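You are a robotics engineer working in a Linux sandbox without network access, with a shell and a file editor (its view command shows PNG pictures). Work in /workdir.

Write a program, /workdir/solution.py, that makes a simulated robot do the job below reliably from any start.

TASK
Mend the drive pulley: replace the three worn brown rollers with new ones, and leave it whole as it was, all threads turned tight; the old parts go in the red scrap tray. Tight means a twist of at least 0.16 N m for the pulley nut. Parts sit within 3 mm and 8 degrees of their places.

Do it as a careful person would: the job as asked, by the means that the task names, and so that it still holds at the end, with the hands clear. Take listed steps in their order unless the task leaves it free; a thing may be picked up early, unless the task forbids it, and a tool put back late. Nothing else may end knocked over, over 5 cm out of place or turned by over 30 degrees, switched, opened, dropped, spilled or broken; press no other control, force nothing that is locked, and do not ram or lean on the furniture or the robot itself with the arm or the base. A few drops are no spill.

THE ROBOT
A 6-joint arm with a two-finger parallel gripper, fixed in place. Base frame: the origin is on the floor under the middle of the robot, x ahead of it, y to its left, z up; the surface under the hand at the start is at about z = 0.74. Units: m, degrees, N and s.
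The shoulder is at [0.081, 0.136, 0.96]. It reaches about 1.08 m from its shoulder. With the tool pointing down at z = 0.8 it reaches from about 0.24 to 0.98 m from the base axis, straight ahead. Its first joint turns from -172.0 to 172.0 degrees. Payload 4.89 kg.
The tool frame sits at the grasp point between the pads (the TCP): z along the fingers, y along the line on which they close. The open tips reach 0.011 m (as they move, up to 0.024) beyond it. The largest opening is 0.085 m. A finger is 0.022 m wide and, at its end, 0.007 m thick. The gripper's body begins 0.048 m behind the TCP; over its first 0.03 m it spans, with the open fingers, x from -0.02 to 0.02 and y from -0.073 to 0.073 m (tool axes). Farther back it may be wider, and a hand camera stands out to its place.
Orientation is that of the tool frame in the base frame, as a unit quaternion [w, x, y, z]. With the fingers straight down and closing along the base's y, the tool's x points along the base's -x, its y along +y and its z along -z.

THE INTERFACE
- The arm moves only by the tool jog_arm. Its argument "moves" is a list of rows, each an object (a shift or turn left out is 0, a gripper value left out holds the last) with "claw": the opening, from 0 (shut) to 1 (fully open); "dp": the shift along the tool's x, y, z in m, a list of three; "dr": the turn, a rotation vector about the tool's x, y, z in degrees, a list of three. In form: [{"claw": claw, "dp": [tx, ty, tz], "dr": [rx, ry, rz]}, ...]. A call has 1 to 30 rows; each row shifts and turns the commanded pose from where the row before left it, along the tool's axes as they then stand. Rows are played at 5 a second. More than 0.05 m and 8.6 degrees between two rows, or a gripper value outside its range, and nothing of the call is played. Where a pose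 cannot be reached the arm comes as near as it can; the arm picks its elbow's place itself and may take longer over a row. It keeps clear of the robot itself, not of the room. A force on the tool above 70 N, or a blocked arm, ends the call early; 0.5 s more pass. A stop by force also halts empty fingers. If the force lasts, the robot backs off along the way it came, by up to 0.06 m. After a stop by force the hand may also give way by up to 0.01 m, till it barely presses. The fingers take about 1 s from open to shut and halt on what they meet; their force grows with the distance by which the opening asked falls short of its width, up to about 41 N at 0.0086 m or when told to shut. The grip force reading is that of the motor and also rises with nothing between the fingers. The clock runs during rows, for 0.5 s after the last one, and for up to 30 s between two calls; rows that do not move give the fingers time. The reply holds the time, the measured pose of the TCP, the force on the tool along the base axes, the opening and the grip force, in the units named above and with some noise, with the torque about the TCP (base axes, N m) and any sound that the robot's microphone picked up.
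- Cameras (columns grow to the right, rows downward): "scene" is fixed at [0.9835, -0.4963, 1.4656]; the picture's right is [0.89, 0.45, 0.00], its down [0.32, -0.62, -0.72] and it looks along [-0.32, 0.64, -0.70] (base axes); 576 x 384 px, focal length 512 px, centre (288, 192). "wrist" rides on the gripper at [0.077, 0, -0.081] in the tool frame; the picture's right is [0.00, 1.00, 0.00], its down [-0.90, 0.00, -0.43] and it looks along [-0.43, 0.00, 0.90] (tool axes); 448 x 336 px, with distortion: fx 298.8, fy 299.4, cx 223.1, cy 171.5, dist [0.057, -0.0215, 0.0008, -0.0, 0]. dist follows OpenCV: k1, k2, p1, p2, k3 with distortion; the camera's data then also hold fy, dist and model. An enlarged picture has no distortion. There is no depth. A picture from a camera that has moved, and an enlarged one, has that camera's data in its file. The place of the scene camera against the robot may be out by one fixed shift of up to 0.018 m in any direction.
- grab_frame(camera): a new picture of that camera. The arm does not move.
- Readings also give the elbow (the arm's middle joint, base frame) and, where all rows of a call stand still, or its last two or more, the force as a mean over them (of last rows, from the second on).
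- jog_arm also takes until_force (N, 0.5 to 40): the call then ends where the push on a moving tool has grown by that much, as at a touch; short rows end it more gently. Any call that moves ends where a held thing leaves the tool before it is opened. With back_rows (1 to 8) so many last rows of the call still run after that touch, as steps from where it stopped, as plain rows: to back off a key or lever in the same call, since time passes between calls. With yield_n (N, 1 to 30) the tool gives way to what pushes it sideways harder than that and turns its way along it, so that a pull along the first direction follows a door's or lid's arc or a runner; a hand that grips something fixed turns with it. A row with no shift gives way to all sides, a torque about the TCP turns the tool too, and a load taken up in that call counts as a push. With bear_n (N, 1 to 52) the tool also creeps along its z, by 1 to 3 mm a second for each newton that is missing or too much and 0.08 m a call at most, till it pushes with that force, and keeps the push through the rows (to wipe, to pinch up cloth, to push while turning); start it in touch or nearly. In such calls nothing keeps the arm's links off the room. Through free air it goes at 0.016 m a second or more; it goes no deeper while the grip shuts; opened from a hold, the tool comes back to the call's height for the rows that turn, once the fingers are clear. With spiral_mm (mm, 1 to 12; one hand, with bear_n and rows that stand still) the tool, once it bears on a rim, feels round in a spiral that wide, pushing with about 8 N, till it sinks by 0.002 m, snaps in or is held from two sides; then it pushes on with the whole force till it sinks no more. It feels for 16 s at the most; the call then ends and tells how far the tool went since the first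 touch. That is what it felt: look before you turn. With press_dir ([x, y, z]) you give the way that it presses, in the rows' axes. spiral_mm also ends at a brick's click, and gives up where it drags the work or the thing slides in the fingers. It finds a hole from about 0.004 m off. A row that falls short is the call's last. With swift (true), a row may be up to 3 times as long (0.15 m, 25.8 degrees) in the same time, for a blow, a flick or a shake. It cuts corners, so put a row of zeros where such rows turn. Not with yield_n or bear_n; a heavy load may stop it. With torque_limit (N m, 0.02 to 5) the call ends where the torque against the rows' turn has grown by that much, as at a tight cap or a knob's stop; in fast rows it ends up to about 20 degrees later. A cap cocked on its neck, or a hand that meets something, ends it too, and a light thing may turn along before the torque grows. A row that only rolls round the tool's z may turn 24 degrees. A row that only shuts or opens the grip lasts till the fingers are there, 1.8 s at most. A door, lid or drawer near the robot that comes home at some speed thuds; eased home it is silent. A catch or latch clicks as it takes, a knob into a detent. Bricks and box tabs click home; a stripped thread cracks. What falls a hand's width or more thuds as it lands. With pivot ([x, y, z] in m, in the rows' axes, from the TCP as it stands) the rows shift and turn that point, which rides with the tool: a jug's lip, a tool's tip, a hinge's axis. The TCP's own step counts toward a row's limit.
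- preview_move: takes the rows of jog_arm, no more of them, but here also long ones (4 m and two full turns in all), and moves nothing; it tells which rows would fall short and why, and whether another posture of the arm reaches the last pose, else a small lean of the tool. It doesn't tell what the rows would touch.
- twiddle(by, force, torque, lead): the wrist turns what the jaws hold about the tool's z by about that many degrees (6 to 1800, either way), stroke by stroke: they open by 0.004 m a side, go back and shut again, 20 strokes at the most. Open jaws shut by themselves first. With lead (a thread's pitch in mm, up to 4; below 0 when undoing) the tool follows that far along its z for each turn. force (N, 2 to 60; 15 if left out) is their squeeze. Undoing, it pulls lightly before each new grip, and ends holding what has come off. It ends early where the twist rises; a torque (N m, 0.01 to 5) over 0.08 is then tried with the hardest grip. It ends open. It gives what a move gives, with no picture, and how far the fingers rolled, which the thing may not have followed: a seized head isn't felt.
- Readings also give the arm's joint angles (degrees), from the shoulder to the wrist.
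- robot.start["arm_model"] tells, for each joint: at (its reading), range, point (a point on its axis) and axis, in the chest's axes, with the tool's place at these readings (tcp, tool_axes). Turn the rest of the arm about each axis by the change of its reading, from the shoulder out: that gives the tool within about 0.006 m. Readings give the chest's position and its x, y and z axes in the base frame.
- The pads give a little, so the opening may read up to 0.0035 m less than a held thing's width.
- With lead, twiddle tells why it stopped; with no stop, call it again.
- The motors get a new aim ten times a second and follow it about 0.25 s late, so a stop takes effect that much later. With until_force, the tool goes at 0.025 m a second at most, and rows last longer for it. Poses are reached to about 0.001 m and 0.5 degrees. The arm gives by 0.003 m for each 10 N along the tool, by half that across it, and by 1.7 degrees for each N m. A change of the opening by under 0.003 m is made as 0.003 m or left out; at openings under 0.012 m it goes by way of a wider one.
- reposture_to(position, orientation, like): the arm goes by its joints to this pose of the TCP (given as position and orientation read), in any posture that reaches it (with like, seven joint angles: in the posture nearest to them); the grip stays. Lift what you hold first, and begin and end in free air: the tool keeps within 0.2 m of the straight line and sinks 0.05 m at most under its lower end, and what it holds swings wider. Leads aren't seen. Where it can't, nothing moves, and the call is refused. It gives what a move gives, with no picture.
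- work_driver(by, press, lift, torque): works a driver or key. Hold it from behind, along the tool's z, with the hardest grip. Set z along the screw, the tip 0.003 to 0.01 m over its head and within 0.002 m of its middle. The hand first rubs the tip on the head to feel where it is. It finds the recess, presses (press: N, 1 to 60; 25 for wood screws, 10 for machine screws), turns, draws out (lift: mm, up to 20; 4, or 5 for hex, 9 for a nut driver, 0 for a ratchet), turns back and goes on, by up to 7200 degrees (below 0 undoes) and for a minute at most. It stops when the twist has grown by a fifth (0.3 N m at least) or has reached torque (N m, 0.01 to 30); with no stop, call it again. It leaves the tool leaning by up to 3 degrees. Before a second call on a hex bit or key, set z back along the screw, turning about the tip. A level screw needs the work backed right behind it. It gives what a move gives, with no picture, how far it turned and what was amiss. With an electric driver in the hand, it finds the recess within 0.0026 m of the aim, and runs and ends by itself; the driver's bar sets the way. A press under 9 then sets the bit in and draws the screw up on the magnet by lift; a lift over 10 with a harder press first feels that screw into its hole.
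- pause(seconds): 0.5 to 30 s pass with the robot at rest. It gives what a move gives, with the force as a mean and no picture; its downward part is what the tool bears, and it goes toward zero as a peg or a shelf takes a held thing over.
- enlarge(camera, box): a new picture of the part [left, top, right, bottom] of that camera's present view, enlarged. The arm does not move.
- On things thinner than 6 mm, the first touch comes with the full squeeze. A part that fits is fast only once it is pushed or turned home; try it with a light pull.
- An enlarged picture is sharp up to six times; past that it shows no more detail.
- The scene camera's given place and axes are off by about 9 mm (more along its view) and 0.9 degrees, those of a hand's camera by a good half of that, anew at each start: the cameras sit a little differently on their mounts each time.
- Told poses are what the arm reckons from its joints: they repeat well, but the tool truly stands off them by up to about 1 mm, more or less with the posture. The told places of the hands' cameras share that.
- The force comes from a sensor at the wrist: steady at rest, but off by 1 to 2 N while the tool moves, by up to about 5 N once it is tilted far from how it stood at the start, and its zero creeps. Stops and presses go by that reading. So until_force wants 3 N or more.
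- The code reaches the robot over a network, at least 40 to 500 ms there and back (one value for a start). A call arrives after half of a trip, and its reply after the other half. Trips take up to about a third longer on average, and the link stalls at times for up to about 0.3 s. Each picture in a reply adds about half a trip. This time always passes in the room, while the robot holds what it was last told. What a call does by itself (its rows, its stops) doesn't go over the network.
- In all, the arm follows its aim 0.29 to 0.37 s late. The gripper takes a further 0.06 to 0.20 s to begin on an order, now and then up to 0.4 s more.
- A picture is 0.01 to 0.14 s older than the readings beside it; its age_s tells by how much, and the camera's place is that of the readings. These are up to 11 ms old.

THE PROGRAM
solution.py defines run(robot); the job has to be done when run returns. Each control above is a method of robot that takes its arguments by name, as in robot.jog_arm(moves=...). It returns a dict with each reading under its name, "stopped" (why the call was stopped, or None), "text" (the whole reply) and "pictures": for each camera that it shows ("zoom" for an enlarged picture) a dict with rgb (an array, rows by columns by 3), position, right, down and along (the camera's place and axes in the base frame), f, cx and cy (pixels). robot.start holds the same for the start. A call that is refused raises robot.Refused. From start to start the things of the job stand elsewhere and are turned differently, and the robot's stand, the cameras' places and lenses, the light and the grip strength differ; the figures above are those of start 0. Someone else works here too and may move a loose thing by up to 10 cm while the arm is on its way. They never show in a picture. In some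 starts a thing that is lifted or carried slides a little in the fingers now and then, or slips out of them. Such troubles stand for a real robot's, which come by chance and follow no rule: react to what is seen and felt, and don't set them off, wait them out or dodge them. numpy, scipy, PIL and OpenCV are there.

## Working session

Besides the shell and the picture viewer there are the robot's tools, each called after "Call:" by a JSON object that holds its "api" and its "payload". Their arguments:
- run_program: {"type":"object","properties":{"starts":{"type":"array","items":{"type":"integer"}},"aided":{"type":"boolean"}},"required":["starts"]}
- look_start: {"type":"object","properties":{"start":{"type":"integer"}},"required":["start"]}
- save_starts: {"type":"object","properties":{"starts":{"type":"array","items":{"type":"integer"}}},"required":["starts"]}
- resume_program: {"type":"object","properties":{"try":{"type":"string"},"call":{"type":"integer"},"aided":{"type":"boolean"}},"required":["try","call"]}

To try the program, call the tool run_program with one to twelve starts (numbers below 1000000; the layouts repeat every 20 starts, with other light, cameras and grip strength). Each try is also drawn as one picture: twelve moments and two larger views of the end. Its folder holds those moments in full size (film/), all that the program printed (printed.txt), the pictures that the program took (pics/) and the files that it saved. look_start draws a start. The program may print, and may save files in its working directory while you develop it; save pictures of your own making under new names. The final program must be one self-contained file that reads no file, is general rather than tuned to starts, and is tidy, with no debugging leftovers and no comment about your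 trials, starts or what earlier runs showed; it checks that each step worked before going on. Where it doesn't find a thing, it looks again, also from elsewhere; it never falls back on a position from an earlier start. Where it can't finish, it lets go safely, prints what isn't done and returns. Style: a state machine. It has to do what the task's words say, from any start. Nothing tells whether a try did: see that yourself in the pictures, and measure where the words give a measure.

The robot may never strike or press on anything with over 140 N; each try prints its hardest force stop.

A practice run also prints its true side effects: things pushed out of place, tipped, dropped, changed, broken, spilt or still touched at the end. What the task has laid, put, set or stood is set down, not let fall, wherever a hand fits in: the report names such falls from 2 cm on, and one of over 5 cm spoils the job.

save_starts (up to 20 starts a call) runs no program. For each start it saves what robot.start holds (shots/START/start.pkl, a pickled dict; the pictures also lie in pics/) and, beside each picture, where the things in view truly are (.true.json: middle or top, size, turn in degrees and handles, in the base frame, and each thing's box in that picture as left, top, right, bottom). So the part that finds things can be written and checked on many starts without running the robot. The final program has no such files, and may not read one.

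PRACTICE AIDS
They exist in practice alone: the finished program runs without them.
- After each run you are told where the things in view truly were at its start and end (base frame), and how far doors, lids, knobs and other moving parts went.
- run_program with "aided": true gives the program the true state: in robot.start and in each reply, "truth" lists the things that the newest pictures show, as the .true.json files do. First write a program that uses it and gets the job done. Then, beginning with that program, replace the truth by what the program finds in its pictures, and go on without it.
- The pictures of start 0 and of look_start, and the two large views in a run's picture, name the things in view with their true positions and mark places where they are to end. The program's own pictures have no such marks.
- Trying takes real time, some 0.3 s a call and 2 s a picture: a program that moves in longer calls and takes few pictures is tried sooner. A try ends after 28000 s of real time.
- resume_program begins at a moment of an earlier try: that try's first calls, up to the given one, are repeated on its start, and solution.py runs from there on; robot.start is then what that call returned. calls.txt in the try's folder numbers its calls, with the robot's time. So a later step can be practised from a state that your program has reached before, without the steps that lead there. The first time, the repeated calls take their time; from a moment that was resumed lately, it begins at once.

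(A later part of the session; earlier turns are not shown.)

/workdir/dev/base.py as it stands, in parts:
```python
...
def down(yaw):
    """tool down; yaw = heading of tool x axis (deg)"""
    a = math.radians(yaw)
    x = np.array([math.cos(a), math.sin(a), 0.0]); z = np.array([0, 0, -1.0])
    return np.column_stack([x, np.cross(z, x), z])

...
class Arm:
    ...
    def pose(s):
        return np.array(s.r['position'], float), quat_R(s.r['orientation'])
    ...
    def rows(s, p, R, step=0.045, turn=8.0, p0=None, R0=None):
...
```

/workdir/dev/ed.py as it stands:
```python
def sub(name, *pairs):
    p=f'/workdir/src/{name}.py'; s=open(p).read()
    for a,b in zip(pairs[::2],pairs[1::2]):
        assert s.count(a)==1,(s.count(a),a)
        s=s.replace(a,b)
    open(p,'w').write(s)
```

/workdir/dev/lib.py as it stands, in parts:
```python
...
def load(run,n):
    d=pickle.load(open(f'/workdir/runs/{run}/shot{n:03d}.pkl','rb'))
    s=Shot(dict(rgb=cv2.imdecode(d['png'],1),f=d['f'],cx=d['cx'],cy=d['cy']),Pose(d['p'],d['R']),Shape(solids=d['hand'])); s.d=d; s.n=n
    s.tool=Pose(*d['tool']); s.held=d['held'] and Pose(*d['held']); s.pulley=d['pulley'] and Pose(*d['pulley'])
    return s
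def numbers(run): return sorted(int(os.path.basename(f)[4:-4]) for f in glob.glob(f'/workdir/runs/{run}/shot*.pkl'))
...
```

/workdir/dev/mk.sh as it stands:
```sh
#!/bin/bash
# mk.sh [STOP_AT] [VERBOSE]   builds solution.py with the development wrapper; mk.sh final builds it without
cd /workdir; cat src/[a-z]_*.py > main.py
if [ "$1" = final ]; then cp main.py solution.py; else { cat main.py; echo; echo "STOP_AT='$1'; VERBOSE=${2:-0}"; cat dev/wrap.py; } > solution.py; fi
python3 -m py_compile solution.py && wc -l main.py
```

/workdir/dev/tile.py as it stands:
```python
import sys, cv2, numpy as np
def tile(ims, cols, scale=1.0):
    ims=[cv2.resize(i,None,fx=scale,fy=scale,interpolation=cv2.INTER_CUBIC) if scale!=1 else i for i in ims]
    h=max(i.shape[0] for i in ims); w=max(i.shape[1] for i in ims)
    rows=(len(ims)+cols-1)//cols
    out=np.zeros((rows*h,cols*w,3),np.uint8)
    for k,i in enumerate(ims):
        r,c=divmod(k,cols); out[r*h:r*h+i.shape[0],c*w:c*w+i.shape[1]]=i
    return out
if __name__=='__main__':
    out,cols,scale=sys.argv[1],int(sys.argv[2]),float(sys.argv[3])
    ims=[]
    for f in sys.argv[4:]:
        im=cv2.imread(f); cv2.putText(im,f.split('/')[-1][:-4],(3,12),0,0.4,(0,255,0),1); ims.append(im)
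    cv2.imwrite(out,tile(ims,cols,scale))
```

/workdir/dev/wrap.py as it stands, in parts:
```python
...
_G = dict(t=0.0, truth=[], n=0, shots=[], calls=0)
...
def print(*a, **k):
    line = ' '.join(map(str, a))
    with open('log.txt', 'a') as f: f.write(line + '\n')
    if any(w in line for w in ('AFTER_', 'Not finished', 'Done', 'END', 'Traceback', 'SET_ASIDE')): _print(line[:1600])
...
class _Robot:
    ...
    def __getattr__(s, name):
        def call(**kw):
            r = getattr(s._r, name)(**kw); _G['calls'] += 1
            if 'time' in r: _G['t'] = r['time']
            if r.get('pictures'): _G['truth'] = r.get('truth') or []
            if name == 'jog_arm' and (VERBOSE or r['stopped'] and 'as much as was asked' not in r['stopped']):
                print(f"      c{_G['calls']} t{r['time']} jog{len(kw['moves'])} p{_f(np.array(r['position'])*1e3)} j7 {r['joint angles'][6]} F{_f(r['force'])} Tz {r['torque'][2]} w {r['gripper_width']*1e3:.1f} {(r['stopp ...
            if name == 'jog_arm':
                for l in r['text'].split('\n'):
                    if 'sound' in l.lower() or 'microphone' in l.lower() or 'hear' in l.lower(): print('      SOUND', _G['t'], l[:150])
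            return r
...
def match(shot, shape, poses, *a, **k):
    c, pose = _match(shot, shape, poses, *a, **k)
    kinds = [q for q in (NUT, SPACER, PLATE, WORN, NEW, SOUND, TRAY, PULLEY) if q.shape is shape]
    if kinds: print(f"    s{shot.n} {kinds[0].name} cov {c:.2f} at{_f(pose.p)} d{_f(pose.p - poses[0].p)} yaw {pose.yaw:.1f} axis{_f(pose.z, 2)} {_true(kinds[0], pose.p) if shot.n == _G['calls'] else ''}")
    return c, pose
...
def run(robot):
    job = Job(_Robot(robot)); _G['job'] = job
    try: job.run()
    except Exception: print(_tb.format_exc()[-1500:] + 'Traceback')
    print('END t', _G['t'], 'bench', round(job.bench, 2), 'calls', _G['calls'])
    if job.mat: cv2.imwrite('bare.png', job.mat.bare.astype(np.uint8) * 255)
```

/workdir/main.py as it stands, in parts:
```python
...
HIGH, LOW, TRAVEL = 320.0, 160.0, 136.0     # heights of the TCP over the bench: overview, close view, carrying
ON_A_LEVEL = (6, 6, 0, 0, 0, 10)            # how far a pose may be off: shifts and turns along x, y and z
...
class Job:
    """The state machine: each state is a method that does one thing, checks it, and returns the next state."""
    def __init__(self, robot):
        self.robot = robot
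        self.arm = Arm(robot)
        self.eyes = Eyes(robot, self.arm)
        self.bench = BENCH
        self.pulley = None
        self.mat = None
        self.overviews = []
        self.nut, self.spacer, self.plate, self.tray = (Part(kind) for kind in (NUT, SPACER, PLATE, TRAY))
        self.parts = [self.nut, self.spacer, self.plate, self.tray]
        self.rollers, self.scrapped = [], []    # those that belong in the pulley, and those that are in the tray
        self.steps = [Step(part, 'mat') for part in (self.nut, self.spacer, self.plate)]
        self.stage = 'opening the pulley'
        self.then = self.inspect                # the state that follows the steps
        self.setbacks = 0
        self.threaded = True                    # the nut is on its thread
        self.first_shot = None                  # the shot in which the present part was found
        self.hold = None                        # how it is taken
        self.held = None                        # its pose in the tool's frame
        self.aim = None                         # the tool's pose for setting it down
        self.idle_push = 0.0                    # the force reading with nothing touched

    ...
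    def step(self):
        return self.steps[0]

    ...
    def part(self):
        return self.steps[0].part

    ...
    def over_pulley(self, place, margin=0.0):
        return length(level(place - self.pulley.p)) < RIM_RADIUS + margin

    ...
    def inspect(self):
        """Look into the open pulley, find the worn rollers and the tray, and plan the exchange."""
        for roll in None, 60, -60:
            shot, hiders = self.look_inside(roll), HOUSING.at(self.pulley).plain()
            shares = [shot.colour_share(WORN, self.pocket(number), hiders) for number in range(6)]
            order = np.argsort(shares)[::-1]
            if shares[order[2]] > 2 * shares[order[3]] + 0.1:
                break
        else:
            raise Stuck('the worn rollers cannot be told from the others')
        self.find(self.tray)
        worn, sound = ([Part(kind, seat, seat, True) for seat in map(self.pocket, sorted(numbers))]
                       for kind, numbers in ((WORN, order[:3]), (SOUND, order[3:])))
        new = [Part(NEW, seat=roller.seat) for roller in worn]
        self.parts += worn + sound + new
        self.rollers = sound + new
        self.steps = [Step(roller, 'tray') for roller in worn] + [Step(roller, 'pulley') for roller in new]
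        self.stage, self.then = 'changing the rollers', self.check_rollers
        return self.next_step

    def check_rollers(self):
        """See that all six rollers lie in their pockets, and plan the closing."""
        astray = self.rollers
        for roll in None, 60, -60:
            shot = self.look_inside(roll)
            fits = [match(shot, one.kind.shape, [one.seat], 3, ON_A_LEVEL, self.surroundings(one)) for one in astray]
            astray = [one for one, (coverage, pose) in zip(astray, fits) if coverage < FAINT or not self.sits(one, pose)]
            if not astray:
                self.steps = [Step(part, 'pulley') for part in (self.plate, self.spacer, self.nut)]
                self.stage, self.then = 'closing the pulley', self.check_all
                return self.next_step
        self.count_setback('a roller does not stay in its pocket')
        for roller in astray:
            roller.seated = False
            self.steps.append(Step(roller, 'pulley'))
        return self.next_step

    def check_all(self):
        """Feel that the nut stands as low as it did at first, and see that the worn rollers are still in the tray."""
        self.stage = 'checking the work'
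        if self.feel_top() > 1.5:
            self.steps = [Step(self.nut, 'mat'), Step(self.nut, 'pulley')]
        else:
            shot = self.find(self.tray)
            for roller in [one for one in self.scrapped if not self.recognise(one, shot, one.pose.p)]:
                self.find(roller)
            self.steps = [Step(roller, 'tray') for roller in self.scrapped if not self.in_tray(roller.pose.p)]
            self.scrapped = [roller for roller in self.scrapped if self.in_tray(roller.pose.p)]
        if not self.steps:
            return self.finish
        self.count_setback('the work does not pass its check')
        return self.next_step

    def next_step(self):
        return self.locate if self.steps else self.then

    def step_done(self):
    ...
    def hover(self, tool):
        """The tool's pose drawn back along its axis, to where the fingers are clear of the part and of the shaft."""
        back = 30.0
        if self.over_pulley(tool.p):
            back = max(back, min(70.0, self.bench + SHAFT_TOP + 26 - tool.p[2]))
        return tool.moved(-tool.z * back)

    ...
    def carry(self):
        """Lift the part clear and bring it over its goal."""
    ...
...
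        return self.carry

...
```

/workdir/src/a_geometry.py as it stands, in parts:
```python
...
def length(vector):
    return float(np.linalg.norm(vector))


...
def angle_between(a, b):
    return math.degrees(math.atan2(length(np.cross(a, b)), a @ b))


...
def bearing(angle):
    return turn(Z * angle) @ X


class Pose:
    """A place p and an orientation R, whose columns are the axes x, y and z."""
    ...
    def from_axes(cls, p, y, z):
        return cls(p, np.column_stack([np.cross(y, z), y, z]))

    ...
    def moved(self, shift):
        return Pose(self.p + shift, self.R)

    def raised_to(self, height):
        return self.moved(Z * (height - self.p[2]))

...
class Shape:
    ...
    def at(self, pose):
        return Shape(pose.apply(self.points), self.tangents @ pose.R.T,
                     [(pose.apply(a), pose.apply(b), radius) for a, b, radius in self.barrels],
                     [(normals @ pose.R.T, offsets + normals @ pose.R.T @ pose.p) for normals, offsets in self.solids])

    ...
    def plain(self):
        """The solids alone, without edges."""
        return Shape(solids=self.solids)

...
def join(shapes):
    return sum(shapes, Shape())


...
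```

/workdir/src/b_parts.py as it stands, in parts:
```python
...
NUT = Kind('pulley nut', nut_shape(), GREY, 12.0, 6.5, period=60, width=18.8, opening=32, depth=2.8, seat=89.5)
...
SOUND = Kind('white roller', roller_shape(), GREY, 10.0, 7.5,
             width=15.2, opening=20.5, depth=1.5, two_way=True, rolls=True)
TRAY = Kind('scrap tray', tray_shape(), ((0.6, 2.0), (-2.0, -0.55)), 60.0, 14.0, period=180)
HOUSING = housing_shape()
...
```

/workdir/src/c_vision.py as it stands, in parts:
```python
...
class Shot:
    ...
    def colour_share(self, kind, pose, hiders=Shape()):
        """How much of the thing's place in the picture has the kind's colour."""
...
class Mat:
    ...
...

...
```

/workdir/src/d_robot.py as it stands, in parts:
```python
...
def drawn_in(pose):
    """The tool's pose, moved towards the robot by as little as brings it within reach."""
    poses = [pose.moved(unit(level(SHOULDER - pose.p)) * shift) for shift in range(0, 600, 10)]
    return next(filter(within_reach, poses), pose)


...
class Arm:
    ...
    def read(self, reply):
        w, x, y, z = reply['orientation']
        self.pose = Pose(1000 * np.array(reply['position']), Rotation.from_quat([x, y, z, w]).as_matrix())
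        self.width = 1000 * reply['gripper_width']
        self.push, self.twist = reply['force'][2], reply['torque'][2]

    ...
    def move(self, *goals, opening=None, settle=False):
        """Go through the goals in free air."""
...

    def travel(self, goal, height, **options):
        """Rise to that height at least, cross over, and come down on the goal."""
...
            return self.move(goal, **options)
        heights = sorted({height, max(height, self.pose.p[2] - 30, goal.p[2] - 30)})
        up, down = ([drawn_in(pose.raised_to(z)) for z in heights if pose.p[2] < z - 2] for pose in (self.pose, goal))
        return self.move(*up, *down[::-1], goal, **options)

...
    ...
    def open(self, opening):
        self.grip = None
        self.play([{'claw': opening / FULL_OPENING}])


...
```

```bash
    # ------------------------------------------------------------------------------------------------- setting it down

    @property
    def goal(self):
        """Where the held part goes next."""
        return self.step.goal if self.hold.aside is None else 'aside'

    def holds_at_seat(self):
        """The ways to bring the held part into its seat: one for each turn that its symmetry allows."""
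        kind, seat = self.part.kind, self.part.seat
        for spin in np.arange(0, 360, 180 if kind.rolls else kind.period or 30):
            if kind.period:
                tool = Pose(seat.p, seat.R @ turn(Z * spin) @ self.held.R.T)
            else:
                tool = Pose.from_axes(seat.p, turn(Z * spin) @ (seat.z if kind.rolls else Y), -Z)
            axis = tool.R @ self.held.z
            tool = tool.turned(swing(axis, seat.z * np.sign(axis @ seat.z)))
            yield Hold(tool.moved(-tool.R @ self.held.p), 150 if kind is PLATE and spin else 0)

    def holds_over(self, floor, tilts):
        """The ways to set the held part on that place."""
        for yaw in range(0, 360, 30):
            for tilt in tilts:
                R = Pose.from_axes(floor, bearing(yaw), -Z).R @ turn(Y * tilt)
                middle = floor + Z * rest_height(self.part.kind, R @ self.held.R)
                yield Hold(Pose(middle - R @ self.held.p, R), 10 * abs(tilt))

    def place_in_tray(self):
        self.find(self.tray)
        places = [self.tray.pose.apply(np.array([x, y, 0.0])) for x in (-32, 0, 32) for y in (-18, 18)]
        free = [place for place in places if all(length(level(place - old.pose.p)) > 30 for old in self.scrapped)]
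        return np.append(min(free or places, key=lambda place: length(place - SHOULDER))[:2], self.bench + TRAY_FLOOR)

    def carry(self):
        """Lift the part clear and bring it over its goal."""
        part, here = self.part, self.arm.pose
        part.seated = False
        if here.p[2] < self.bench + TRAVEL - 3:
            back = here.moved(-here.z * 20) if self.over_pulley(here.p) and here.z[2] < -0.9 else here
            self.arm.move(drawn_in(back.raised_to(self.bench + TRAVEL + 2)))
        if self.goal == 'pulley':
            holds = self.holds_at_seat()
        elif self.goal == 'tray':
            holds = self.holds_over(self.place_in_tray(), range(-30, 31, 10))
        else:
            part.spot = self.free_spot(part) if part.spot is None else part.spot
            holds = self.holds_over(part.spot, [self.hold.aside or 0])
        roll = -ROLL_LIMIT if part is self.nut and self.goal == 'pulley' else 0.0
        self.aim = self.roomiest(holds, self.arm.width + 5, roll).tool
        over = self.aim.moved(-self.aim.z * 28)
        if self.goal == 'pulley' and not part.kind.rolls:
            over = self.aim.moved(Z * (SHAFT_TOP + 8 + part.kind.half - part.kind.seat))
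        self.arm.travel(over, self.bench + TRAVEL, settle=True)
        return self.align if self.goal == 'pulley' else self.set_down

    def set_aside(self):
        """Have the held part set on the mat, to be taken anew."""
        self.hold.aside = 0.0
        return self.carry

    def align(self):
        """See how the part sits in the fingers, where it may have slid, and line it up with its seat."""
        kind, tool = self.part.kind, self.arm.pose
        expected, hiders = tool * self.held, self.surroundings(self.part)
        shot = self.eyes.wrist(expected.p, kind.radius + 12)
        coverage, pose = match(shot, kind.shape, [expected], 1, (0.7, 0.4, 0.3, 0.3, 0.5, 2), hiders, tool.R)
        if not kind.rolls and (coverage < SURE or length(pose.p - expected.p) > 1.5):
            slid = [expected.moved(tool.z * slide) for slide in (0, 2, 4, 6)]
            other = match(shot, kind.shape, slid, 6, (4, 0.5, 3, 1, 10, 5), hiders, tool.R)
            coverage, pose = other if other[0] > coverage else (coverage, pose)
        if coverage > FAINT:
            self.held = tool.inverse() * pose
        if misfit(kind, pose.z) > 8 or coverage < SEEN - 0.1 and not kind.rolls:
            return self.set_aside
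        self.aim = min((hold.tool for hold in self.holds_at_seat()), key=lambda aim: angle_between(aim.x, self.aim.x))
        return self.start_nut if kind is NUT else self.fit_in

    def feel_for_seat(self, aim, beyond, slack, force):
        """Lower the held part straight down, shifting it a little wherever it lands early; tell whether it got there."""
        for x, y in (0, 0), (0, 1), (0, -1), (1, 0), (-1, 0), (2, 0), (-2, 0):
            self.idle_push = self.arm.push
            left = self.arm.feel(aim.moved(0.9 * level(x * aim.x + y * aim.y)), beyond, force, -Z)
            if left is not None and left < slack:
                return True
            self.arm.move(self.arm.pose.moved(Z * 6))
        return False

    def fit_in(self):
        kind = self.part.kind
        if self.feel_for_seat(self.aim, 7, 4.0 if kind.rolls else 2.2, 7.0 if kind is PLATE else 4.5):
            return self.release
        return self.set_aside

    def set_down(self):
        part = self.part
        left = self.arm.feel(self.aim, 8, 4.5)
        if left is not None and left < 8:
            return self.release
        self.count_try()
        if self.goal != 'tray':
            self.mat.block(part.spot, part.kind.radius + 10)
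            part.spot = None
        return self.carry

    def release(self):
        """Let go, draw back, and see that the part lies where it should."""
        part, kind, goal = self.part, self.part.kind, self.goal
        part.pose = self.arm.pose * self.held
        self.arm.open(self.arm.width + (5.5 if goal == 'pulley' and kind.rolls else 9))
        self.arm.move(self.hover(self.arm.pose), settle=True)
        if goal == 'aside':
            return self.locate
        shot = self.eyes.wrist(part.pose.p, kind.radius + 14)
        expected = part.pose.raised_to((self.aim * self.held).p[2])
        coverage, pose = match(shot, kind.shape, [expected], 6, (4, 4, 0, 2, 2, 6), self.surroundings(part))
        if coverage > FAINT:
            self.note(part, pose)
        if goal == 'pulley':
            part.seated = coverage > FAINT and self.sits(part, pose)
            return self.step_done if part.seated else self.locate
        if goal == 'tray':
            if shot.colour_share(TRAY, part.pose.moved(-Z * 20)) < 0.3:
                return self.locate
            self.scrapped.append(part)
        return self.step_done

    # --------------------------------------------------------------------------------------------------------- the nut

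    def stroke(self, roll, step, axis=Z, **options):
        """Turn the held nut along its thread up to that roll, and follow its pose; tell whether it got there."""
        before = roll_of(self.arm.pose)
        whole = self.arm.play(screw_rows(roll - before, step, axis), **options)
        turned = roll_of(self.arm.pose) - before
        self.nut.pose = self.nut.pose.turned(-Z * turned).moved(-Z * PITCH * turned / 360)
        return whole

    def on_thread(self):
        """Pull lightly at the held nut, and tell whether the thread holds it."""
        height = self.arm.pose.p[2]
        for pulls in range(1, 7):
            self.arm.play([{'dp': [0.0, 0.0, -0.002]}] + still(1))
            if self.arm.pose.p[2] > height + 2.5:
                break
            if self.arm.push < self.idle_push - 3.0:
                self.arm.play([{'dp': [0.0, 0.0, 0.002 * min(pulls, 2)]}])
                return True
        return False

    def regrip(self):
        """Open, turn the hand back, and take the nut anew; tell whether it is held by its flats."""
        self.arm.open(NUT.opening)
        self.hold = self.best_hold()
        self.arm.move(self.hold.tool)
        if self.close_on_part():
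            return True
        self.arm.move(self.hover(self.hold.tool))
        return False

    def unscrew(self):
        self.stroke(-ROLL_LIMIT, 23)
        self.threaded = self.on_thread()
        if not self.threaded:
            return self.carry
        if self.nut.pose.p[2] > self.bench + SHAFT_TOP + 2 * NUT.half:
            raise Stuck('the pulley nut does not come off')
        return self.unscrew if self.regrip() else self.locate

    def start_nut(self):
        """Rest the nut on the end of the thread and turn it till the thread holds it."""
        aim = self.aim.moved(Z * THREAD_LENGTH)
        for _ in range(3):
            if not self.feel_for_seat(aim, 4, 2.0, 4.0):
                break
            self.nut.pose = Pose(self.nut.seat.p + Z * THREAD_LENGTH, (self.arm.pose * self.held).R)
            self.arm.play([{'dp': [0.0, 0.0, 0.001]}])
            self.stroke(ROLL_LIMIT, 8, -self.held.z, pivot=(self.held.p / 1000).tolist(), torque_limit=0.15)
            self.threaded = self.nut.seated = self.on_thread()
            if self.threaded:
                self.nut.pose = Pose.upright(self.nut.pose.p, self.nut.pose.yaw)
                return self.screw_on if self.regrip() else self.locate
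            self.arm.move(self.arm.pose.moved(Z * 8), aim.moved(Z * 12))
        return self.set_aside

    def screw_on(self):
        gap = self.nut.pose.p[2] - self.nut.seat.p[2]
        if gap < -4:
            raise Stuck('the pulley nut turns without getting tight')
        if self.stroke(ROLL_LIMIT, 23 if gap > 2.2 else 8, torque_limit=0.1 if gap < 3 else 0.15):
            return self.screw_on if self.regrip() else self.locate
        if self.nut.pose.p[2] - self.nut.seat.p[2] < 3:
            return self.tighten
        self.count_setback('the pulley nut binds on its thread')
        self.steps.insert(0, Step(self.nut, 'mat'))
        return self.unscrew if self.regrip() else self.locate

    def tighten(self):
        """Turn on in small steps till the twist is well over the least that counts as tight."""
        if roll_of(self.arm.pose) > ROLL_LIMIT - 60 and not self.regrip():
            return self.locate
        last = 0.0
        for _ in range(18):
            self.stroke(roll_of(self.arm.pose) + 3, 4)
            slipping = self.arm.width > self.arm.grip + 1.0
            if min(last, self.arm.twist) > (1.3 * TIGHT if slipping else TIGHTEN_TO):
                self.arm.open(NUT.opening)
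                return self.step_done
            last = self.arm.twist
        return self.screw_on if self.regrip() else self.locate

    # -------------------------------------------------------------------------------------------- troubles and endings

    def after_slip(self):
        """Guess where the lost part has fallen: back into its seat, or to the bench below the hand."""
        part = self.part
        pose = self.arm.pose * self.held
        if part is self.nut and self.threaded:
            self.arm.open(NUT.opening)
            self.arm.move(self.hover(self.arm.pose))
            return self.locate
        part.seated = False
        if length(level(pose.p - part.seat.p)) < 8:
            part.pose = Pose(part.seat.p + Z * (THREAD_LENGTH if part is self.nut else 0), pose.R)
        else:
            part.pose = pose.raised_to(self.bench + rest_height(part.kind, pose.R))
        return self.locate

    def after_bump(self):
        self.count_setback('the hand keeps meeting something on its way')
        self.arm.move(drawn_in(self.arm.pose.raised_to(max(self.arm.pose.p[2] + 20, self.bench + TRAVEL))))
        if self.arm.grip:
            return self.carry
        return self.next_step if self.mat else self.find_pulley

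    def clear_hand(self):
        here = self.arm.pose
        self.arm.move(drawn_in(here.raised_to(max(here.p[2], self.bench + LOW + 60))))

    def finish(self):
        self.clear_hand()
        print('Done: the worn rollers are in the tray, the new ones are in, and the pulley nut is tight.')

    def give_up(self, reason):
        """Say what is not done, set down what the hand holds, and take the hand away."""
        print(f'Not finished, while {self.stage}: {reason}.', *(f'Not done: {step}.' for step in self.steps))
        with suppress(Slipped, Bumped, Stuck, self.robot.Refused):
            if self.arm.grip and not (self.part is self.nut and self.threaded):
                self.set_aside()()
                if self.arm.feel(self.aim, 10, 4.5) is None:
                    return
            if self.arm.grip:
                self.arm.open(self.arm.width + 9)
            self.clear_hand()


def run(robot):
    Job(robot).run()
E
python3 - <<'E'
from ed import sub
sub('a_geometry',"import math\n","import math\nfrom contextlib import suppress\n")
sub('b_parts',
"POCKET_HEIGHT = 46.0\n","POCKET_HEIGHT = 46.0\nTRAY_FLOOR = 4.0\n",
"TIGHT = 0.16 ","THREAD_LENGTH = 7.6     # from where the nut rests on the thread's end to its seat\nTIGHT = 0.16 ",
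"SOUND = Kind('white roller', roller_shape(), GREY, 10.0, 7.5, two_way=True, rolls=True)",
"SOUND = Kind('white roller', roller_shape(), GREY, 10.0, 7.5,\n             width=15.2, opening=20.5, depth=1.5, two_way=True, rolls=True)")
s=open('../src/b_parts.py').read()
a=s.index('def resting_turns'); b=s.index('def rest_height')
s=s[:a]+'''def spins(kind):
    """Turns about its own axis, finely enough spaced for a fit to begin from."""
    return [turn(Z * spin) for spin in np.arange(0, kind.period or 1, max(6.0, 260 / kind.radius))]


def tilted(tilts, step, limit=360):
    return [turn(Z * yaw) @ turn(Y * tilt) for tilt in tilts for yaw in range(0, limit, step)]


def resting_turns(kind):
    """The orientations in which a thing of that kind may lie on a level surface."""
    if kind.radius > 20:
        return spins(kind)
    if kind.two_way:
        return spins(kind) + tilted([90], 15, 180)
    return spins(kind) + [turn(X * 180) @ R for R in spins(kind)] + tilted([100], 15)


def leaning_turns(kind):
    """The orientations in which it may lean against something."""
    return spins(kind) + tilted([15, 30, 45, 60] if kind.radius > 20 else [25, 50, 70], 30)


def misfit(kind, axis):
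    """The angle by which a part with its axis in that direction is off the way it is fitted."""
    angle = angle_between(axis, Z)
    return abs(angle - 90) if kind.rolls else min(angle, 180 - angle) if kind.two_way else angle


def topple_angle(kind):
    """The misfit up to which a part that is let go falls back to the way it is fitted."""
    angle = math.degrees(math.atan2(kind.radius, kind.half))
    return 90 - angle if kind.rolls else angle


'''+s[b:]
open('../src/b_parts.py','w').write(s)
s=open('../src/c_vision.py').read()
a=s.index('def bare_mat')
s=s[:a]+'''class Mat:
    """A map of where the work mat round the pulley is bare, known by its prevailing, cool colour."""
    CELL = 3.0

    def __init__(self, shots, centre):
        flats = [shot.flatten(centre, 390, self.CELL) for shot in shots]
        self.places = flats[0][1]
        self.radii = self.distances(centre)
        near = np.vstack([tones(image)[seen & (self.radii > 90) & (self.radii < 200)] for image, _, seen in flats])
        counts, *bins = np.histogram2d(*near.T, 50, [(-0.7, 0.2), (-0.35, 0.55)])
        peak = np.unravel_index(cv2.GaussianBlur(counts, (0, 0), 2).argmax(), counts.shape)
        tone = np.array([edges[i] + 0.009 for edges, i in zip(bins, peak)])
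        bare = np.any([seen & (np.linalg.norm(tones(image) - tone, axis=-1) < 0.12) for image, _, seen in flats], 0)
        bare = (cv2.medianBlur(bare.astype(np.uint8), 5) > 0) & (self.radii > 90)
        patches = cv2.connectedComponents(bare.astype(np.uint8))[1]
        self.bare = bare & np.isin(patches, patches[bare & (self.radii < 130)])
        hull = cv2.convexHull(cv2.findNonZero((self.bare | (self.radii < 90)).astype(np.uint8)))
        self.outside = self.depth(cv2.fillConvexPoly(np.ones(bare.shape, np.uint8), hull, 0))
        self.border = (self.outside > 0) & (self.depth(~self.bare) < 30)

    def depth(self, mask):
        """For each place, how far it lies inside the mask."""
        return self.CELL * cv2.distanceTransform(mask.astype(np.uint8), cv2.DIST_L2, 5)

    def distances(self, place):
        return np.linalg.norm(level(self.places - place), axis=-1)

    def near(self, place):
        distances = self.distances(place)
        return self.outside.flat[distances.argmin()] + distances.min() < 75

    def block(self, place, radius):
        self.bare &= self.distances(place) > radius

    def free_places(self, need, filled):
        """Places with that much room beside the filled circles: first those near the pulley, the robot, and no edge."""
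        free = np.pad(np.all([self.distances(place) > radius for place, radius in filled], 0)[1:-1, 1:-1], 1)
        cost = self.radii + 4 * np.maximum(max(need, 40) + 15 - self.depth(free & self.bare), 0)
        cost += np.maximum(self.distances(np.zeros(3)) - 820, 0)
        fits = self.depth(free & (self.bare | self.border)) > need
        return self.places[fits][np.argsort(cost[fits])]

'''
open('../src/c_vision.py','w').write(s)
s=open('../src/d_robot.py').read()
a=s.index('def leaned'); b=s.index('def drawn_in'); s=s[:a]+s[b:]
a=s.index('    def screw_rows'); b=s.index('class Eyes'); s=s[:a].rstrip('\n')+'\n\n\n'+s[b:]
open('../src/d_robot.py','w').write(s)
sub('d_robot',
"def still(count):", '''def screw_rows(angle, step, axis):
    """Rows that turn the tool about that axis of its frame along the thread; above zero it is screwed in."""
    count = max(1, math.ceil(abs(angle) / step))
    share = axis * angle / count
    return [{'dp': (share * PITCH / 360e3).tolist(), 'dr': share.tolist()} for _ in range(count)]


def still(count):''',
"[((-65, 100), (0, 45), (-130, -72))]", "[((-65, 100), (0, 45), (-130, -72)), ((-45, 45), (0, 45), (-220, -130))]",
'''    """Direction of the wrist's last link but one, from which the roll counts, and the share of the arm's reach used."""''',
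'''    """Direction of the wrist's last link but one, from which the roll counts, and the way from shoulder to wrist."""''',
"return link, length(wrist + WRIST_LINK * link - ARM_OFFSET * side) / ARM_LENGTH", "return link, wrist + WRIST_LINK * link - ARM_OFFSET * side",
"""    return wrist_link(pose.p, pose.z)[1] < 0.985 and length(level(pose.p - SHOULDER)) > 300
""", """    \"\"\"Whether the arm gets there, neither stretched out nor folded up, and with its wrist well over the bench.\"\"\"
    way = wrist_link(pose.p, pose.z)[1]
    return 0.25 < length(way) / ARM_LENGTH < 0.985 and SHOULDER[2] + way[2] > BENCH + 165
""",
"""        if length(level(goal.p - self.pose.p)) < 12 and abs(roll_of(goal) - roll_of(self.pose)) < 10:
""", """        turning = abs(roll_of(goal) - roll_of(self.pose)) + angle_between(goal.z, self.pose.z)
        if length(np.cross(goal.p - self.pose.p, goal.z)) < 12 and turning < 12:
""",
'''    def feel(self, goal, beyond, force=4.0):
        """Line up over the goal and go along the tool to it and beyond, till a touch.  Return the way left to go."""
        way = (goal.p - self.pose.p) @ goal.z
        marks = np.append(np.arange(way, 6, -5.0), np.arange(min(way, 6), -beyond - 0.1, -1.5))
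        rows = rows_through([self.pose] + [goal.moved(-goal.z * mark) for mark in (*marks, -beyond)])
        touched = not self.play(rows, until_force=force)
        return (goal.p - self.pose.p) @ goal.z if touched else None
''','''    def feel(self, goal, beyond, force=4.0, along=None):
        """Line up and go to the goal and beyond, by default along the tool, till a touch; return the way left to go."""
        along = goal.z if along is None else along
        way = (goal.p - self.pose.p) @ along
        marks = np.append(np.arange(way, 6, -5.0), np.arange(min(way, 6), -beyond - 0.1, -1.5))
        poses = self.between(self.pose, goal.moved(-along * way), 5, 5)
        poses += [goal.moved(-along * mark) for mark in (*marks[1:], -beyond)]
        touched = not self.play(rows_through([self.pose] + poses), until_force=force)
        return (goal.p - self.pose.p) @ along if touched else None
''')
sub('e_job',
"""        kind, found = part.kind, []
        for shot in shots:
            found += spots(shot, kind, np.append(centre[:2], self.bench + kind.half + 4), half, 8)
        for i, (score, place) in enumerate(found):
            shot = shots[0] if len(shots) == 1 else None
            raised = shot.on_level(shot.project(place), place[2] + RIM_TOP) if shot else place
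            if shot and part is not self.tray and self.over_pulley(raised):
                found[i] = score, raised
""", """        kind, found = part.kind, []
        for shot in shots:
            found += spots(shot, kind, np.append(centre[:2], self.bench + kind.half + 4), half, 8)
            if part is not self.tray and self.over_pulley(centre, half):
                floor = PLATE.seat - 4.7 if self.plate.seated else POCKET_HEIGHT if kind.radius < 20 else RIM_TOP + 10
                found += spots(shot, kind, self.pulley.p + Z * (floor + kind.half + 4), RIM_RADIUS + kind.radius, 8)
""",
"""            if new and not self.taken(place, part) and self.mat.near(place):
""", """            on_top, within = place[2] > self.bench + 30, self.over_pulley(place)
            if new and on_top == within and not self.taken(place, part) and self.mat.near(place):
""",
"if after < topple_angle(kind) - 8 or after < misfit(kind, pose.z) - 65 > 90:", "if after < topple_angle(kind) - 8 or 90 < after < misfit(kind, pose.z) - 65:")
E
sed -i "s/for _n in 'find_pulley.*/for _n in 'find_pulley survey inspect check_rollers check_all locate approach grasp carry set_aside align fit_in set_down release unscrew start_nut screw_on tighten after_slip after_bump finish give_up'.split():/; s/if job.bare is not None: cv2.imwrite('bare.png', job.bare/if job.mat: cv2.imwrite('bare.png', job.mat.bare/; s/'RIGHT_'/'SET_ASIDE'/; s/(NUT, SPACER, PLATE, WORN, NEW, TRAY, PULLEY)/(NUT, SPACER, PLATE, WORN, NEW, SOUND, TRAY, PULLEY)/g" wrap.py; ./mk.sh none 1; python3 -m pyflakes ../main.py 2>/dev/null | head
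```

```text
1481 main.py
```

```bash
cd /workdir/dev; python3 - <<'E'
from ed import sub
sub('c_vision',
"""        free = np.pad(np.all([self.distances(place) > radius for place, radius in filled], 0)[1:-1, 1:-1], 1)
""","""        free = self.radii < 385
        for place, radius in filled:
            free &= self.distances(place) > radius
""")
sub('d_robot',
"""    def travel(self, goal, height, **options):""","""    def travel(self, goal, height, opening=None, settle=False):""",
"""            return self.move(goal, **options)
""","""            return self.move(goal, opening=opening, settle=settle)
""",
"""        return self.move(*up, *down[::-1], goal, **options)
""","""        if self.pose.p[2] < height - 20 and opening is not None and not self.grip:
            self.move(up.pop(0))
        return self.move(*up, *down[::-1], goal, opening=opening, settle=settle)
""")
sub('e_job',
"""            back = here.moved(-here.z * 20) if self.over_pulley(here.p) and here.z[2] < -0.9 else here
            self.arm.move(drawn_in(back.raised_to(self.bench + TRAVEL + 2)))
""","""            self.arm.move(drawn_in(here.raised_to(self.bench + TRAVEL + 2)))
""",
"""                self.arm.open(NUT.opening)
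                return self.step_done
""","""                self.leave_nut()
                return self.step_done
""",
"""            self.arm.open(NUT.opening)
            self.arm.move(self.hover(self.arm.pose))
            return self.locate
        part.seated = False
""","""            self.leave_nut()
            return self.locate
        part.seated = False
""",
"""    def regrip(self):""","""    def leave_nut(self):
        self.arm.open(NUT.opening)
        self.arm.move(self.hover(self.arm.pose))

    def regrip(self):""",
"shot.colour_share(TRAY, part.pose.moved(-Z * 20))","shot.colour_share(TRAY, part.pose)",
"""        self.stage = 'opening the pulley'
        self.then = self.inspect                # the state that follows the steps
""","""        self.stages = [('open the pulley', self.inspect), ('change the rollers', self.check_rollers),
                       ('close the pulley and tighten its nut', self.check_all)]    # each ends with a check
""",
"""        self.stage, self.then = 'changing the rollers', self.check_rollers
        return self.next_step
""","""        return self.stage_done
""",
"""                self.stage, self.then = 'closing the pulley', self.check_all
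                return self.next_step
""","""                return self.stage_done
""",
"""        self.stage = 'checking the work'
""","",
"""        return self.locate if self.steps else self.then
""","""        return self.locate if self.steps else self.stages[0][1]

    def stage_done(self):
        self.stages.pop(0)
        return self.next_step
""",
"""        print(f'Not finished, while {self.stage}: {reason}.', *(f'Not done: {step}.' for step in self.steps))
""","""        print(f'Not finished: {reason}.')
        print('Stages not done:', '; '.join(name for name, _ in self.stages))
        print('Steps left of the first of them:', '; '.join(map(str, self.steps)) or 'its check')
""",
"""                self.set_aside()()
                if self.arm.feel(self.aim, 10, 4.5) is None:
                    return
""","""                self.set_aside()
                self.carry()
                self.arm.feel(self.aim, 10, 4.5)
""")
s=open('wrap.py').read()
s=s.replace("""            r = getattr(s._r, name)(**kw); _G['calls'] += 1
""","""            job = _G['job']
            if DROPS and name == 'jog_arm' and _G.get('state') == 'carry' and job.arm.grip and len(kw['moves']) > 5 and not getattr(job.step, 'dropped', 0) and _G['rng'].random() < DROPS:
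                job.step.dropped = 1; k = int(_G['rng'].integers(1, len(kw['moves']) - 1)); rows = [dict(m) for m in kw['moves'][:k + 1]]
                rows[k]['claw'] = (job.arm.width + 4) / 85
                r = s._r.jog_arm(**dict(kw, moves=rows)); r = s._r.jog_arm(moves=[{'claw': 0.0}]); r['stopped'] = f'SIMULATED drop at row {k} of {len(kw["moves"])}'; _G['calls'] += 1
            else: r = getattr(s._r, name)(**kw)
            _G['calls'] += 1
""")
s=s.replace("    job = Job(_Robot(robot)); _G['job'] = job\n","    _G['rng'] = np.random.default_rng(int(robot.start['pictures']['wrist']['rgb'].sum()) + SEED)\n    job = Job(_Robot(robot)); _G['job'] = job\n")
open('wrap.py','w').write(s)
s=open('mk.sh').read().replace('VERBOSE=${2:-0}"','VERBOSE=${2:-0}; DROPS=${3:-0}; SEED=${4:-0}"'); open('mk.sh','w').write(s)
E
./mk.sh none 1; cat > t1.py <<'E'
from lib import *
for run in sorted(glob.glob('/workdir/runs/01[24]_start*')):
    run=run[14:]; out=[]; w=[]
    for n in numbers(run):
        s=load(run,n)
        if s.d['state']=='release' and 'tray' in s.d['step']:
            out.append(round(s.colour_share(TRAY, Pose(s.tool.p+s.tool.z*54)),2))
        if s.d['state']=='inspect' and not w and s.tool.p[2]<905:
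            P=s.pulley
            for k in range(6):
                o=bearing(P.yaw+60*k); seat=Pose.from_axes(P.p+31*o+46*Z,Z,np.cross(Z,o))
                c,p=match(s,SOUND.shape,[seat],3,ON_A_LEVEL,HOUSING.at(P).plain()); w.append(f'{c:.2f}/{length(p.p-seat.p):.1f}/{angle_between(p.z,seat.z):.0f}')
    print(run,out,w)
E
python3 t1.py
```

```text
1490 main.py
012_start0 [0.89, 0.9, 0.78] ['0.86/0.4/0', '0.93/0.0/0', '0.95/0.3/0', '0.79/0.6/0', '0.98/0.9/1', '0.98/0.5/1']
012_start1 [0.88, 0.88, 0.83] ['0.84/0.1/0', '1.00/0.3/0', '0.85/0.7/0', '0.78/0.9/0', '0.79/1.6/0', '0.87/0.8/1']
012_start8 [0.88, 0.93, 0.71] ['0.82/0.1/0', '1.00/0.1/0', '0.85/0.4/0', '0.77/0.7/1', '0.94/1.0/0', '0.85/0.7/1']
014_start2 [0.86, 0.75, 0.73] ['0.87/0.3/0', '1.00/0.1/0', '0.87/0.4/0', '0.93/0.7/0', '0.94/0.9/1', '0.92/0.4/1']
014_start3 [0.89, 0.88, 0.82] ['0.80/0.6/0', '1.00/0.5/0', '0.84/0.3/0', '0.82/0.3/0', '0.77/1.7/0', '0.87/0.3/1']
014_start4 [] []
014_start5 [0.89, 0.89, 0.77] ['0.64/2.6/0', '1.00/0.3/0', '0.87/0.3/0', '0.84/0.5/0', '0.94/0.8/0', '0.90/0.3/2']
014_start6 [0.94, 0.89, 0.76] ['0.89/0.9/0', '0.93/0.6/0', '0.91/0.4/0', '0.82/0.2/0', '0.96/0.5/0', '0.98/0.5/1']
014_start8 [0.88, 0.9, 0.81] ['0.87/0.4/0', '1.00/0.4/0', '0.87/0.7/0', '0.89/0.7/0', '0.96/0.9/1', '0.87/0.3/1']
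```

```bash
cd /workdir/dev; sed -i 's/shot.colour_share(TRAY, part.pose) < 0.3/shot.colour_share(TRAY, part.pose) < 0.4/' ../src/e_job.py; ./mk.sh none 1
```

```text
1490 main.py
```

Call:
{"api": "run_program", "payload": {"starts": [4,7], "aided": true}}

```text
start 4: the program ran to its end; ended at 286 s after 151 calls; force stops 0; side effects: none; picture: runs/015_start4/film.png
truly, at the start (base frame, m): new blue roller middle [0.708, -0.349, 0.756], turned 149.0 degrees; new blue roller middle [0.685, -0.386, 0.756], turned 149.0 degrees; new blue roller middle [0.662, -0.424, 0.756], turned 149.0 degrees; white roller middle [0.645, -0.539, 0.786], turned 90.0 degrees; ramp plate middle [0.645, -0.57, 0.804], turned -90.0 degrees; spacer ring middle [0.645, -0.57, 0.817], turned -90.0 degrees; pulley nut middle [0.645, -0.57, 0.829], turned -90.0 degrees; red scrap tray top [0.617, -0.768, 0.744], turned -68.0 degrees; brass thumb nut middle [0.728, -0.147, 0.764], turned -90.0 degrees; brass thumb nut middle [0.728, -0.197, 0.764], turned -90.0 degrees; brass thumb nut middle [0.728, -0.247, 0.764], turned -90.0 degrees; brass thumb nut middle [0.778, -0.147, 0.764], turned -90.0 degrees; pressure gauge middle [0.821, -0.18, 0.77], turned -90.0 degrees; nut board middle [0.773, -0.196, 0.748], turned -90.0 degrees
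truly, at the end (base frame, m): new blue roller middle [0.708, -0.349, 0.756], turned 149.0 degrees; new blue roller middle [0.685, -0.386, 0.756], turned 149.0 degrees; new blue roller middle [0.662, -0.424, 0.756], turned 149.0 degrees; white roller middle [0.672, -0.585, 0.786], turned -30.0 degrees; white roller middle [0.645, -0.538, 0.786], turned 90.0 degrees; white roller middle [0.618, -0.585, 0.786], turned -150.0 degrees; ramp plate middle [0.882, -0.351, 0.747], turned -60.0 degrees; spacer ring middle [0.592, -0.45, 0.746], turned -90.0 degrees; pulley nut middle [0.6, -0.357, 0.746], turned -30.0 degrees; worn brown roller middle [0.645, -0.601, 0.786], turned -90.0 degrees; worn brown roller middle [0.671, -0.552, 0.788], turned 31.0 degrees; worn brown roller middle [0.618, -0.554, 0.786], turned 150.0 degrees; red scrap tray top [0.617, -0.768, 0.744], turned -68.0 degrees; roller board middle [0.762, -0.433, 0.745], turned -121.0 degrees; red scrap tray middle [0.617, -0.768, 0.754], turned -68.0 degrees; brass thumb nut middle [0.728, -0.247, 0.764], turned -90.0 degrees
Not finished: too many tries at bringing the worn roller to the tray.
END t 286.2 bench 739.72 calls 151

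start 7: the program ran to its end; ended at 325 s after 165 calls; force stops 0; side effects: none; picture: runs/015_start7/film.png
truly, at the start (base frame, m): new blue roller middle [0.539, -0.279, 0.756], turned 176.0 degrees; new blue roller middle [0.536, -0.323, 0.756], turned 176.0 degrees; new blue roller middle [0.534, -0.367, 0.756], turned 176.0 degrees; ramp plate middle [0.545, -0.52, 0.804], turned -90.0 degrees; spacer ring middle [0.545, -0.52, 0.817], turned -90.0 degrees; pulley nut middle [0.545, -0.52, 0.829], turned -90.0 degrees; red scrap tray top [0.499, -0.714, 0.744], turned -97.0 degrees; brass thumb nut middle [0.628, -0.197, 0.764], turned -90.0 degrees; brass thumb nut middle [0.628, -0.147, 0.764], turned -90.0 degrees; brass thumb nut middle [0.628, -0.097, 0.764], turned -90.0 degrees; roller board middle [0.626, -0.329, 0.745], turned -94.0 degrees; yellow air inlet middle [0.721, -0.19, 0.766], turned -90.0 degrees; pressure gauge middle [0.721, -0.13, 0.77], turned -90.0 degrees; brass thumb nut middle [0.678, -0.097, 0.764], turned -90.0 degrees; nut board middle [0.673, -0.146, 0.748], turned -90.0 degrees; blue test plate middle [0.823, -0.143, 0.754], turned -90.0 degrees
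truly, at the end (base frame, m): new blue roller middle [0.539, -0.279, 0.756], turned 176.0 degrees; new blue roller middle [0.536, -0.323, 0.756], turned 176.0 degrees; new blue roller middle [0.534, -0.367, 0.756], turned 176.0 degrees; white roller middle [0.572, -0.535, 0.786], turned -30.0 degrees; white roller middle [0.546, -0.488, 0.786], turned 89.0 degrees; white roller middle [0.518, -0.536, 0.786], turned -149.0 degrees; ramp plate middle [0.703, -0.478, 0.747], turned -89.0 degrees; spacer ring middle [0.482, -0.412, 0.746], turned -89.0 degrees; pulley nut middle [0.611, -0.648, 0.746], turned -30.0 degrees; worn brown roller middle [0.545, -0.551, 0.786], turned -90.0 degrees; worn brown roller middle [0.485, -0.68, 0.754], turned 120.0 degrees; worn brown roller middle [0.518, -0.504, 0.786], turned 150.0 degrees; red scrap tray top [0.499, -0.714, 0.744], turned -97.0 degrees; roller board middle [0.626, -0.329, 0.745], turned -94.0 degrees; red scrap tray middle [0.499, -0.714, 0.754], turned -97.0 degrees; brass thumb nut middle [0.628, -0.197, 0.764], turned -90.0 degrees
Not finished: too many tries at bringing the worn roller to the tray.
END t 325.2 bench 740.02 calls 165
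```

```bash
cd /workdir; grep -A70 "INSPECT" runs/015_start4/log.txt | grep -v "LOCATE\|GRASP" | cut -c1-140 | head -36; echo; grep -A200 "INSPECT" runs/015_start7/log.txt | grep -E "feel|APPROACH" | cut -c1-120 | head -30
```

```text
196s c97 INSPECT  w 37.2 z 798.3 roll -2 F 0.1 T 0.01
      c98 t197.6 jog2 p[882.0 -350.6 875.8] j7 -1.9 F[-0.1 0.6 0.0] Tz 0.0 w 37.2 
      c99 t200.6 jog10 p[671.6 -603.5 900.2] j7 -1.9 F[-0.2 0.3 0.0] Tz 0.0 w 85.1 
      c101 t204.1 jog10 p[553.7 -675.0 1059.6] j7 -3.0 F[0.1 -0.2 0.0] Tz -0.01 w 85.1 
    s103 scrap tray cov 1.00 at[617.3 -768.7 752.6] d[0.9 2.7 -1.1] yaw 111.7 axis[0.00 -0.00 1.00] err[0.3 -0.7 -1.4] yaw -68 tilt 0
    s103 scrap tray cov 1.00 at[617.4 -768.9 752.4] d[0.1 -0.1 -0.2] yaw 111.7 axis[-0.00 -0.00 1.00] err[0.4 -0.9 -1.6] yaw -68 tilt 0
204s c103 APPROACH worn roller to the tray w 85.1 z 1059.6 roll -3 F 0.0 T -0.01
      c104 t209.4 jog14 p[674.1 -552.9 859.5] j7 -81.4 F[-0.4 0.3 0.4] Tz -0.01 w 20.5 
    s105 worn roller cov 1.00 at[671.3 -554.3 785.7] d[-1.0 0.0 0.0] yaw -149.7 axis[-0.50 0.86 0.00] err[-0.7 -0.3 -0.3] yaw 30 tilt 90
      c106 t213.2 jog16 p[672.7 -554.5 816.8] j7 -81.6 F[-1.4 -3.3 1.0] Tz 0.05 w 20.0 stopped in row 12: the force on the tool changed by a
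    feel left 8.4 off[-0.7 -1.5 8.4] F 1.0
      c107 t214.3 jog1 p[674.0 -551.7 859.7] j7 -81.8 F[-0.6 1.0 -0.3] Tz 0.0 w 20.5 
214s c107 APPROACH worn roller to the tray w 20.5 z 859.7 roll -82 F -0.3 T 0.0
      c108 t216.1 jog3 p[673.3 -553.0 859.4] j7 -81.6 F[-0.2 0.3 0.3] Tz -0.01 w 20.5 
    s109 worn roller cov 1.00 at[671.2 -554.5 785.7] d[-0.1 -0.2 0.0] yaw -149.8 axis[-0.50 0.86 0.00] err[-0.8 -0.5 -0.3] yaw 30 tilt 90
      c110 t219.8 jog15 p[673.2 -553.9 820.9] j7 -81.6 F[-0.3 0.0 -0.2] Tz 0.0 w 20.5 stopped in row 11: the force on the tool changed by as
    feel left 12.5 off[-0.1 -0.7 12.5] F -0.2
      c111 t220.8 jog1 p[673.1 -552.3 859.6] j7 -81.4 F[-0.1 0.4 -0.5] Tz -0.01 w 20.5 
221s c111 APPROACH worn roller to the tray w 20.5 z 859.6 roll -81 F -0.5 T -0.01
      c112 t223.6 jog8 p[657.6 -562.9 858.1] j7 -87.2 F[-0.9 0.2 0.9] Tz -0.03 w 20.5 
    s113 worn roller cov 0.42 at[671.5 -553.7 785.7] d[0.3 0.8 -0.0] yaw -152.6 axis[-0.46 0.89 0.00] err[-0.5 0.3 -0.3] yaw 30 tilt 90
      c114 t226.3 jog6 p[669.6 -554.9 858.4] j7 -79.1 F[0.3 0.0 0.0] Tz 0.02 w 20.5 
      c115 t229.4 jog15 p[669.0 -555.7 816.5] j7 -79.3 F[-0.3 0.1 -0.2] Tz 0.01 w 20.5 stopped in row 12: the force on the tool changed by a
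    feel left 8.1 off[-0.3 -0.9 8.1] F -0.2
      c116 t230.5 jog1 p[669.2 -553.6 860.1] j7 -79.2 F[-0.6 0.3 0.0] Tz -0.01 w 20.5 
230s c116 APPROACH worn roller to the tray w 20.5 z 860.1 roll -79 F 0.0 T -0.01
      c117 t233.2 jog8 p[690.9 -544.0 858.2] j7 -72.3 F[0.2 0.2 -0.9] Tz 0.02 w 20.5 
    s118 worn roller cov 1.00 at[671.3 -554.5 785.7] d[-0.2 -0.8 0.0] yaw -150.3 axis[-0.50 0.87 0.00] err[-0.7 -0.5 -0.3] yaw 30 tilt 90
      c119 t236.8 jog16 p[682.3 -549.1 821.8] j7 -75.7 F[0.2 -1.1 -0.8] Tz 0.02 w 20.5 stopped in row 11: the force on the tool changed by a
    feel left 15.3 off[3.8 1.2 14.8] F -0.8
      c120 t237.9 jog1 p[689.8 -542.7 857.8] j7 -74.9 F[0.1 0.0 -1.1] Tz 0.0 w 20.5 
238s c120 APPROACH worn roller to the tray w 20.5 z 857.8 roll -75 F -1.1 T 0.0
      c121 t240.7 jog8 p[674.2 -553.3 860.3] j7 -81.5 F[0.3 0.0 0.3] Tz 0.01 w 20.5 
    s122 worn roller cov 1.00 at[671.3 -554.5 785.7] d[0.0 -0.1 0.0] yaw -150.0 axis[-0.50 0.87 0.00] err[-0.7 -0.5 -0.3] yaw 30 tilt 90
      c123 t244.4 jog16 p[672.6 -553.8 820.6] j7 -81.2 F[-1.3 -1.8 -0.5] Tz 0.03 w 20.5 stopped in row 11: the force on the tool changed by 
    feel left 12.2 off[-0.8 -0.5 12.2] F -0.5

205s c103 APPROACH worn roller to the tray w 84.8 z 1060.1 roll 13 F 0.0 T 0.01
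    feel left 11.3 off[-0.4 -1.0 11.3] F -0.6
215s c107 APPROACH worn roller to the tray w 19.9 z 861.3 roll -85 F 0.0 T 0.0
    feel left 8.7 off[-1.1 -1.2 8.7] F -0.9
222s c111 APPROACH worn roller to the tray w 19.9 z 860.6 roll -85 F 0.1 T 0.0
    feel left None off[-0.1 0.1 1.1] F 2.3
    feel left -0.1 off[0.2 -0.5 -0.1] F 1.6
249s c123 APPROACH worn roller to the tray w 24.0 z 806.8 roll -8 F -0.3 T 0.0
    feel left 14.7 off[-0.2 -1.4 14.7] F 0.3
258s c128 APPROACH worn roller to the tray w 20.8 z 860.4 roll -29 F -0.3 T 0.0
    feel left 13.8 off[0.9 -0.4 13.8] F -0.2
265s c132 APPROACH worn roller to the tray w 20.8 z 860.3 roll -29 F -0.2 T -0.01
    feel left 5.9 off[0.2 0.2 5.9] F 1.1
272s c136 APPROACH worn roller to the tray w 20.8 z 859.8 roll -28 F -0.4 T 0.0
    feel left 14.7 off[-2.6 2.5 14.3] F 0.8
279s c140 APPROACH worn roller to the tray w 20.8 z 858.5 roll -31 F -0.2 T 0.03
    feel left 13.5 off[0.8 -0.2 13.5] F 0.1
287s c144 APPROACH worn roller to the tray w 20.8 z 860.6 roll -29 F -0.2 T 0.01
    feel left 7.4 off[-0.5 -0.1 7.4] F 1.3
293s c148 APPROACH worn roller to the tray w 20.8 z 860.1 roll -28 F -0.3 T 0.01
    feel left 15.0 off[-3.1 2.8 14.4] F 0.5
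301s c152 APPROACH worn roller to the tray w 20.8 z 858.8 roll -31 F 0.1 T 0.02
    feel left 15.3 off[-0.4 -0.3 15.3] F 0.7
308s c156 APPROACH worn roller to the tray w 20.8 z 860.1 roll -29 F -0.2 T 0.0
    feel left 9.7 off[2.4 -1.6 9.3] F 0.1
315s c160 APPROACH worn roller to the tray w 20.8 z 858.7 roll -25 F -0.6 T -0.02
    feel left 5.5 off[0.3 -0.4 5.5] F 1.1
```

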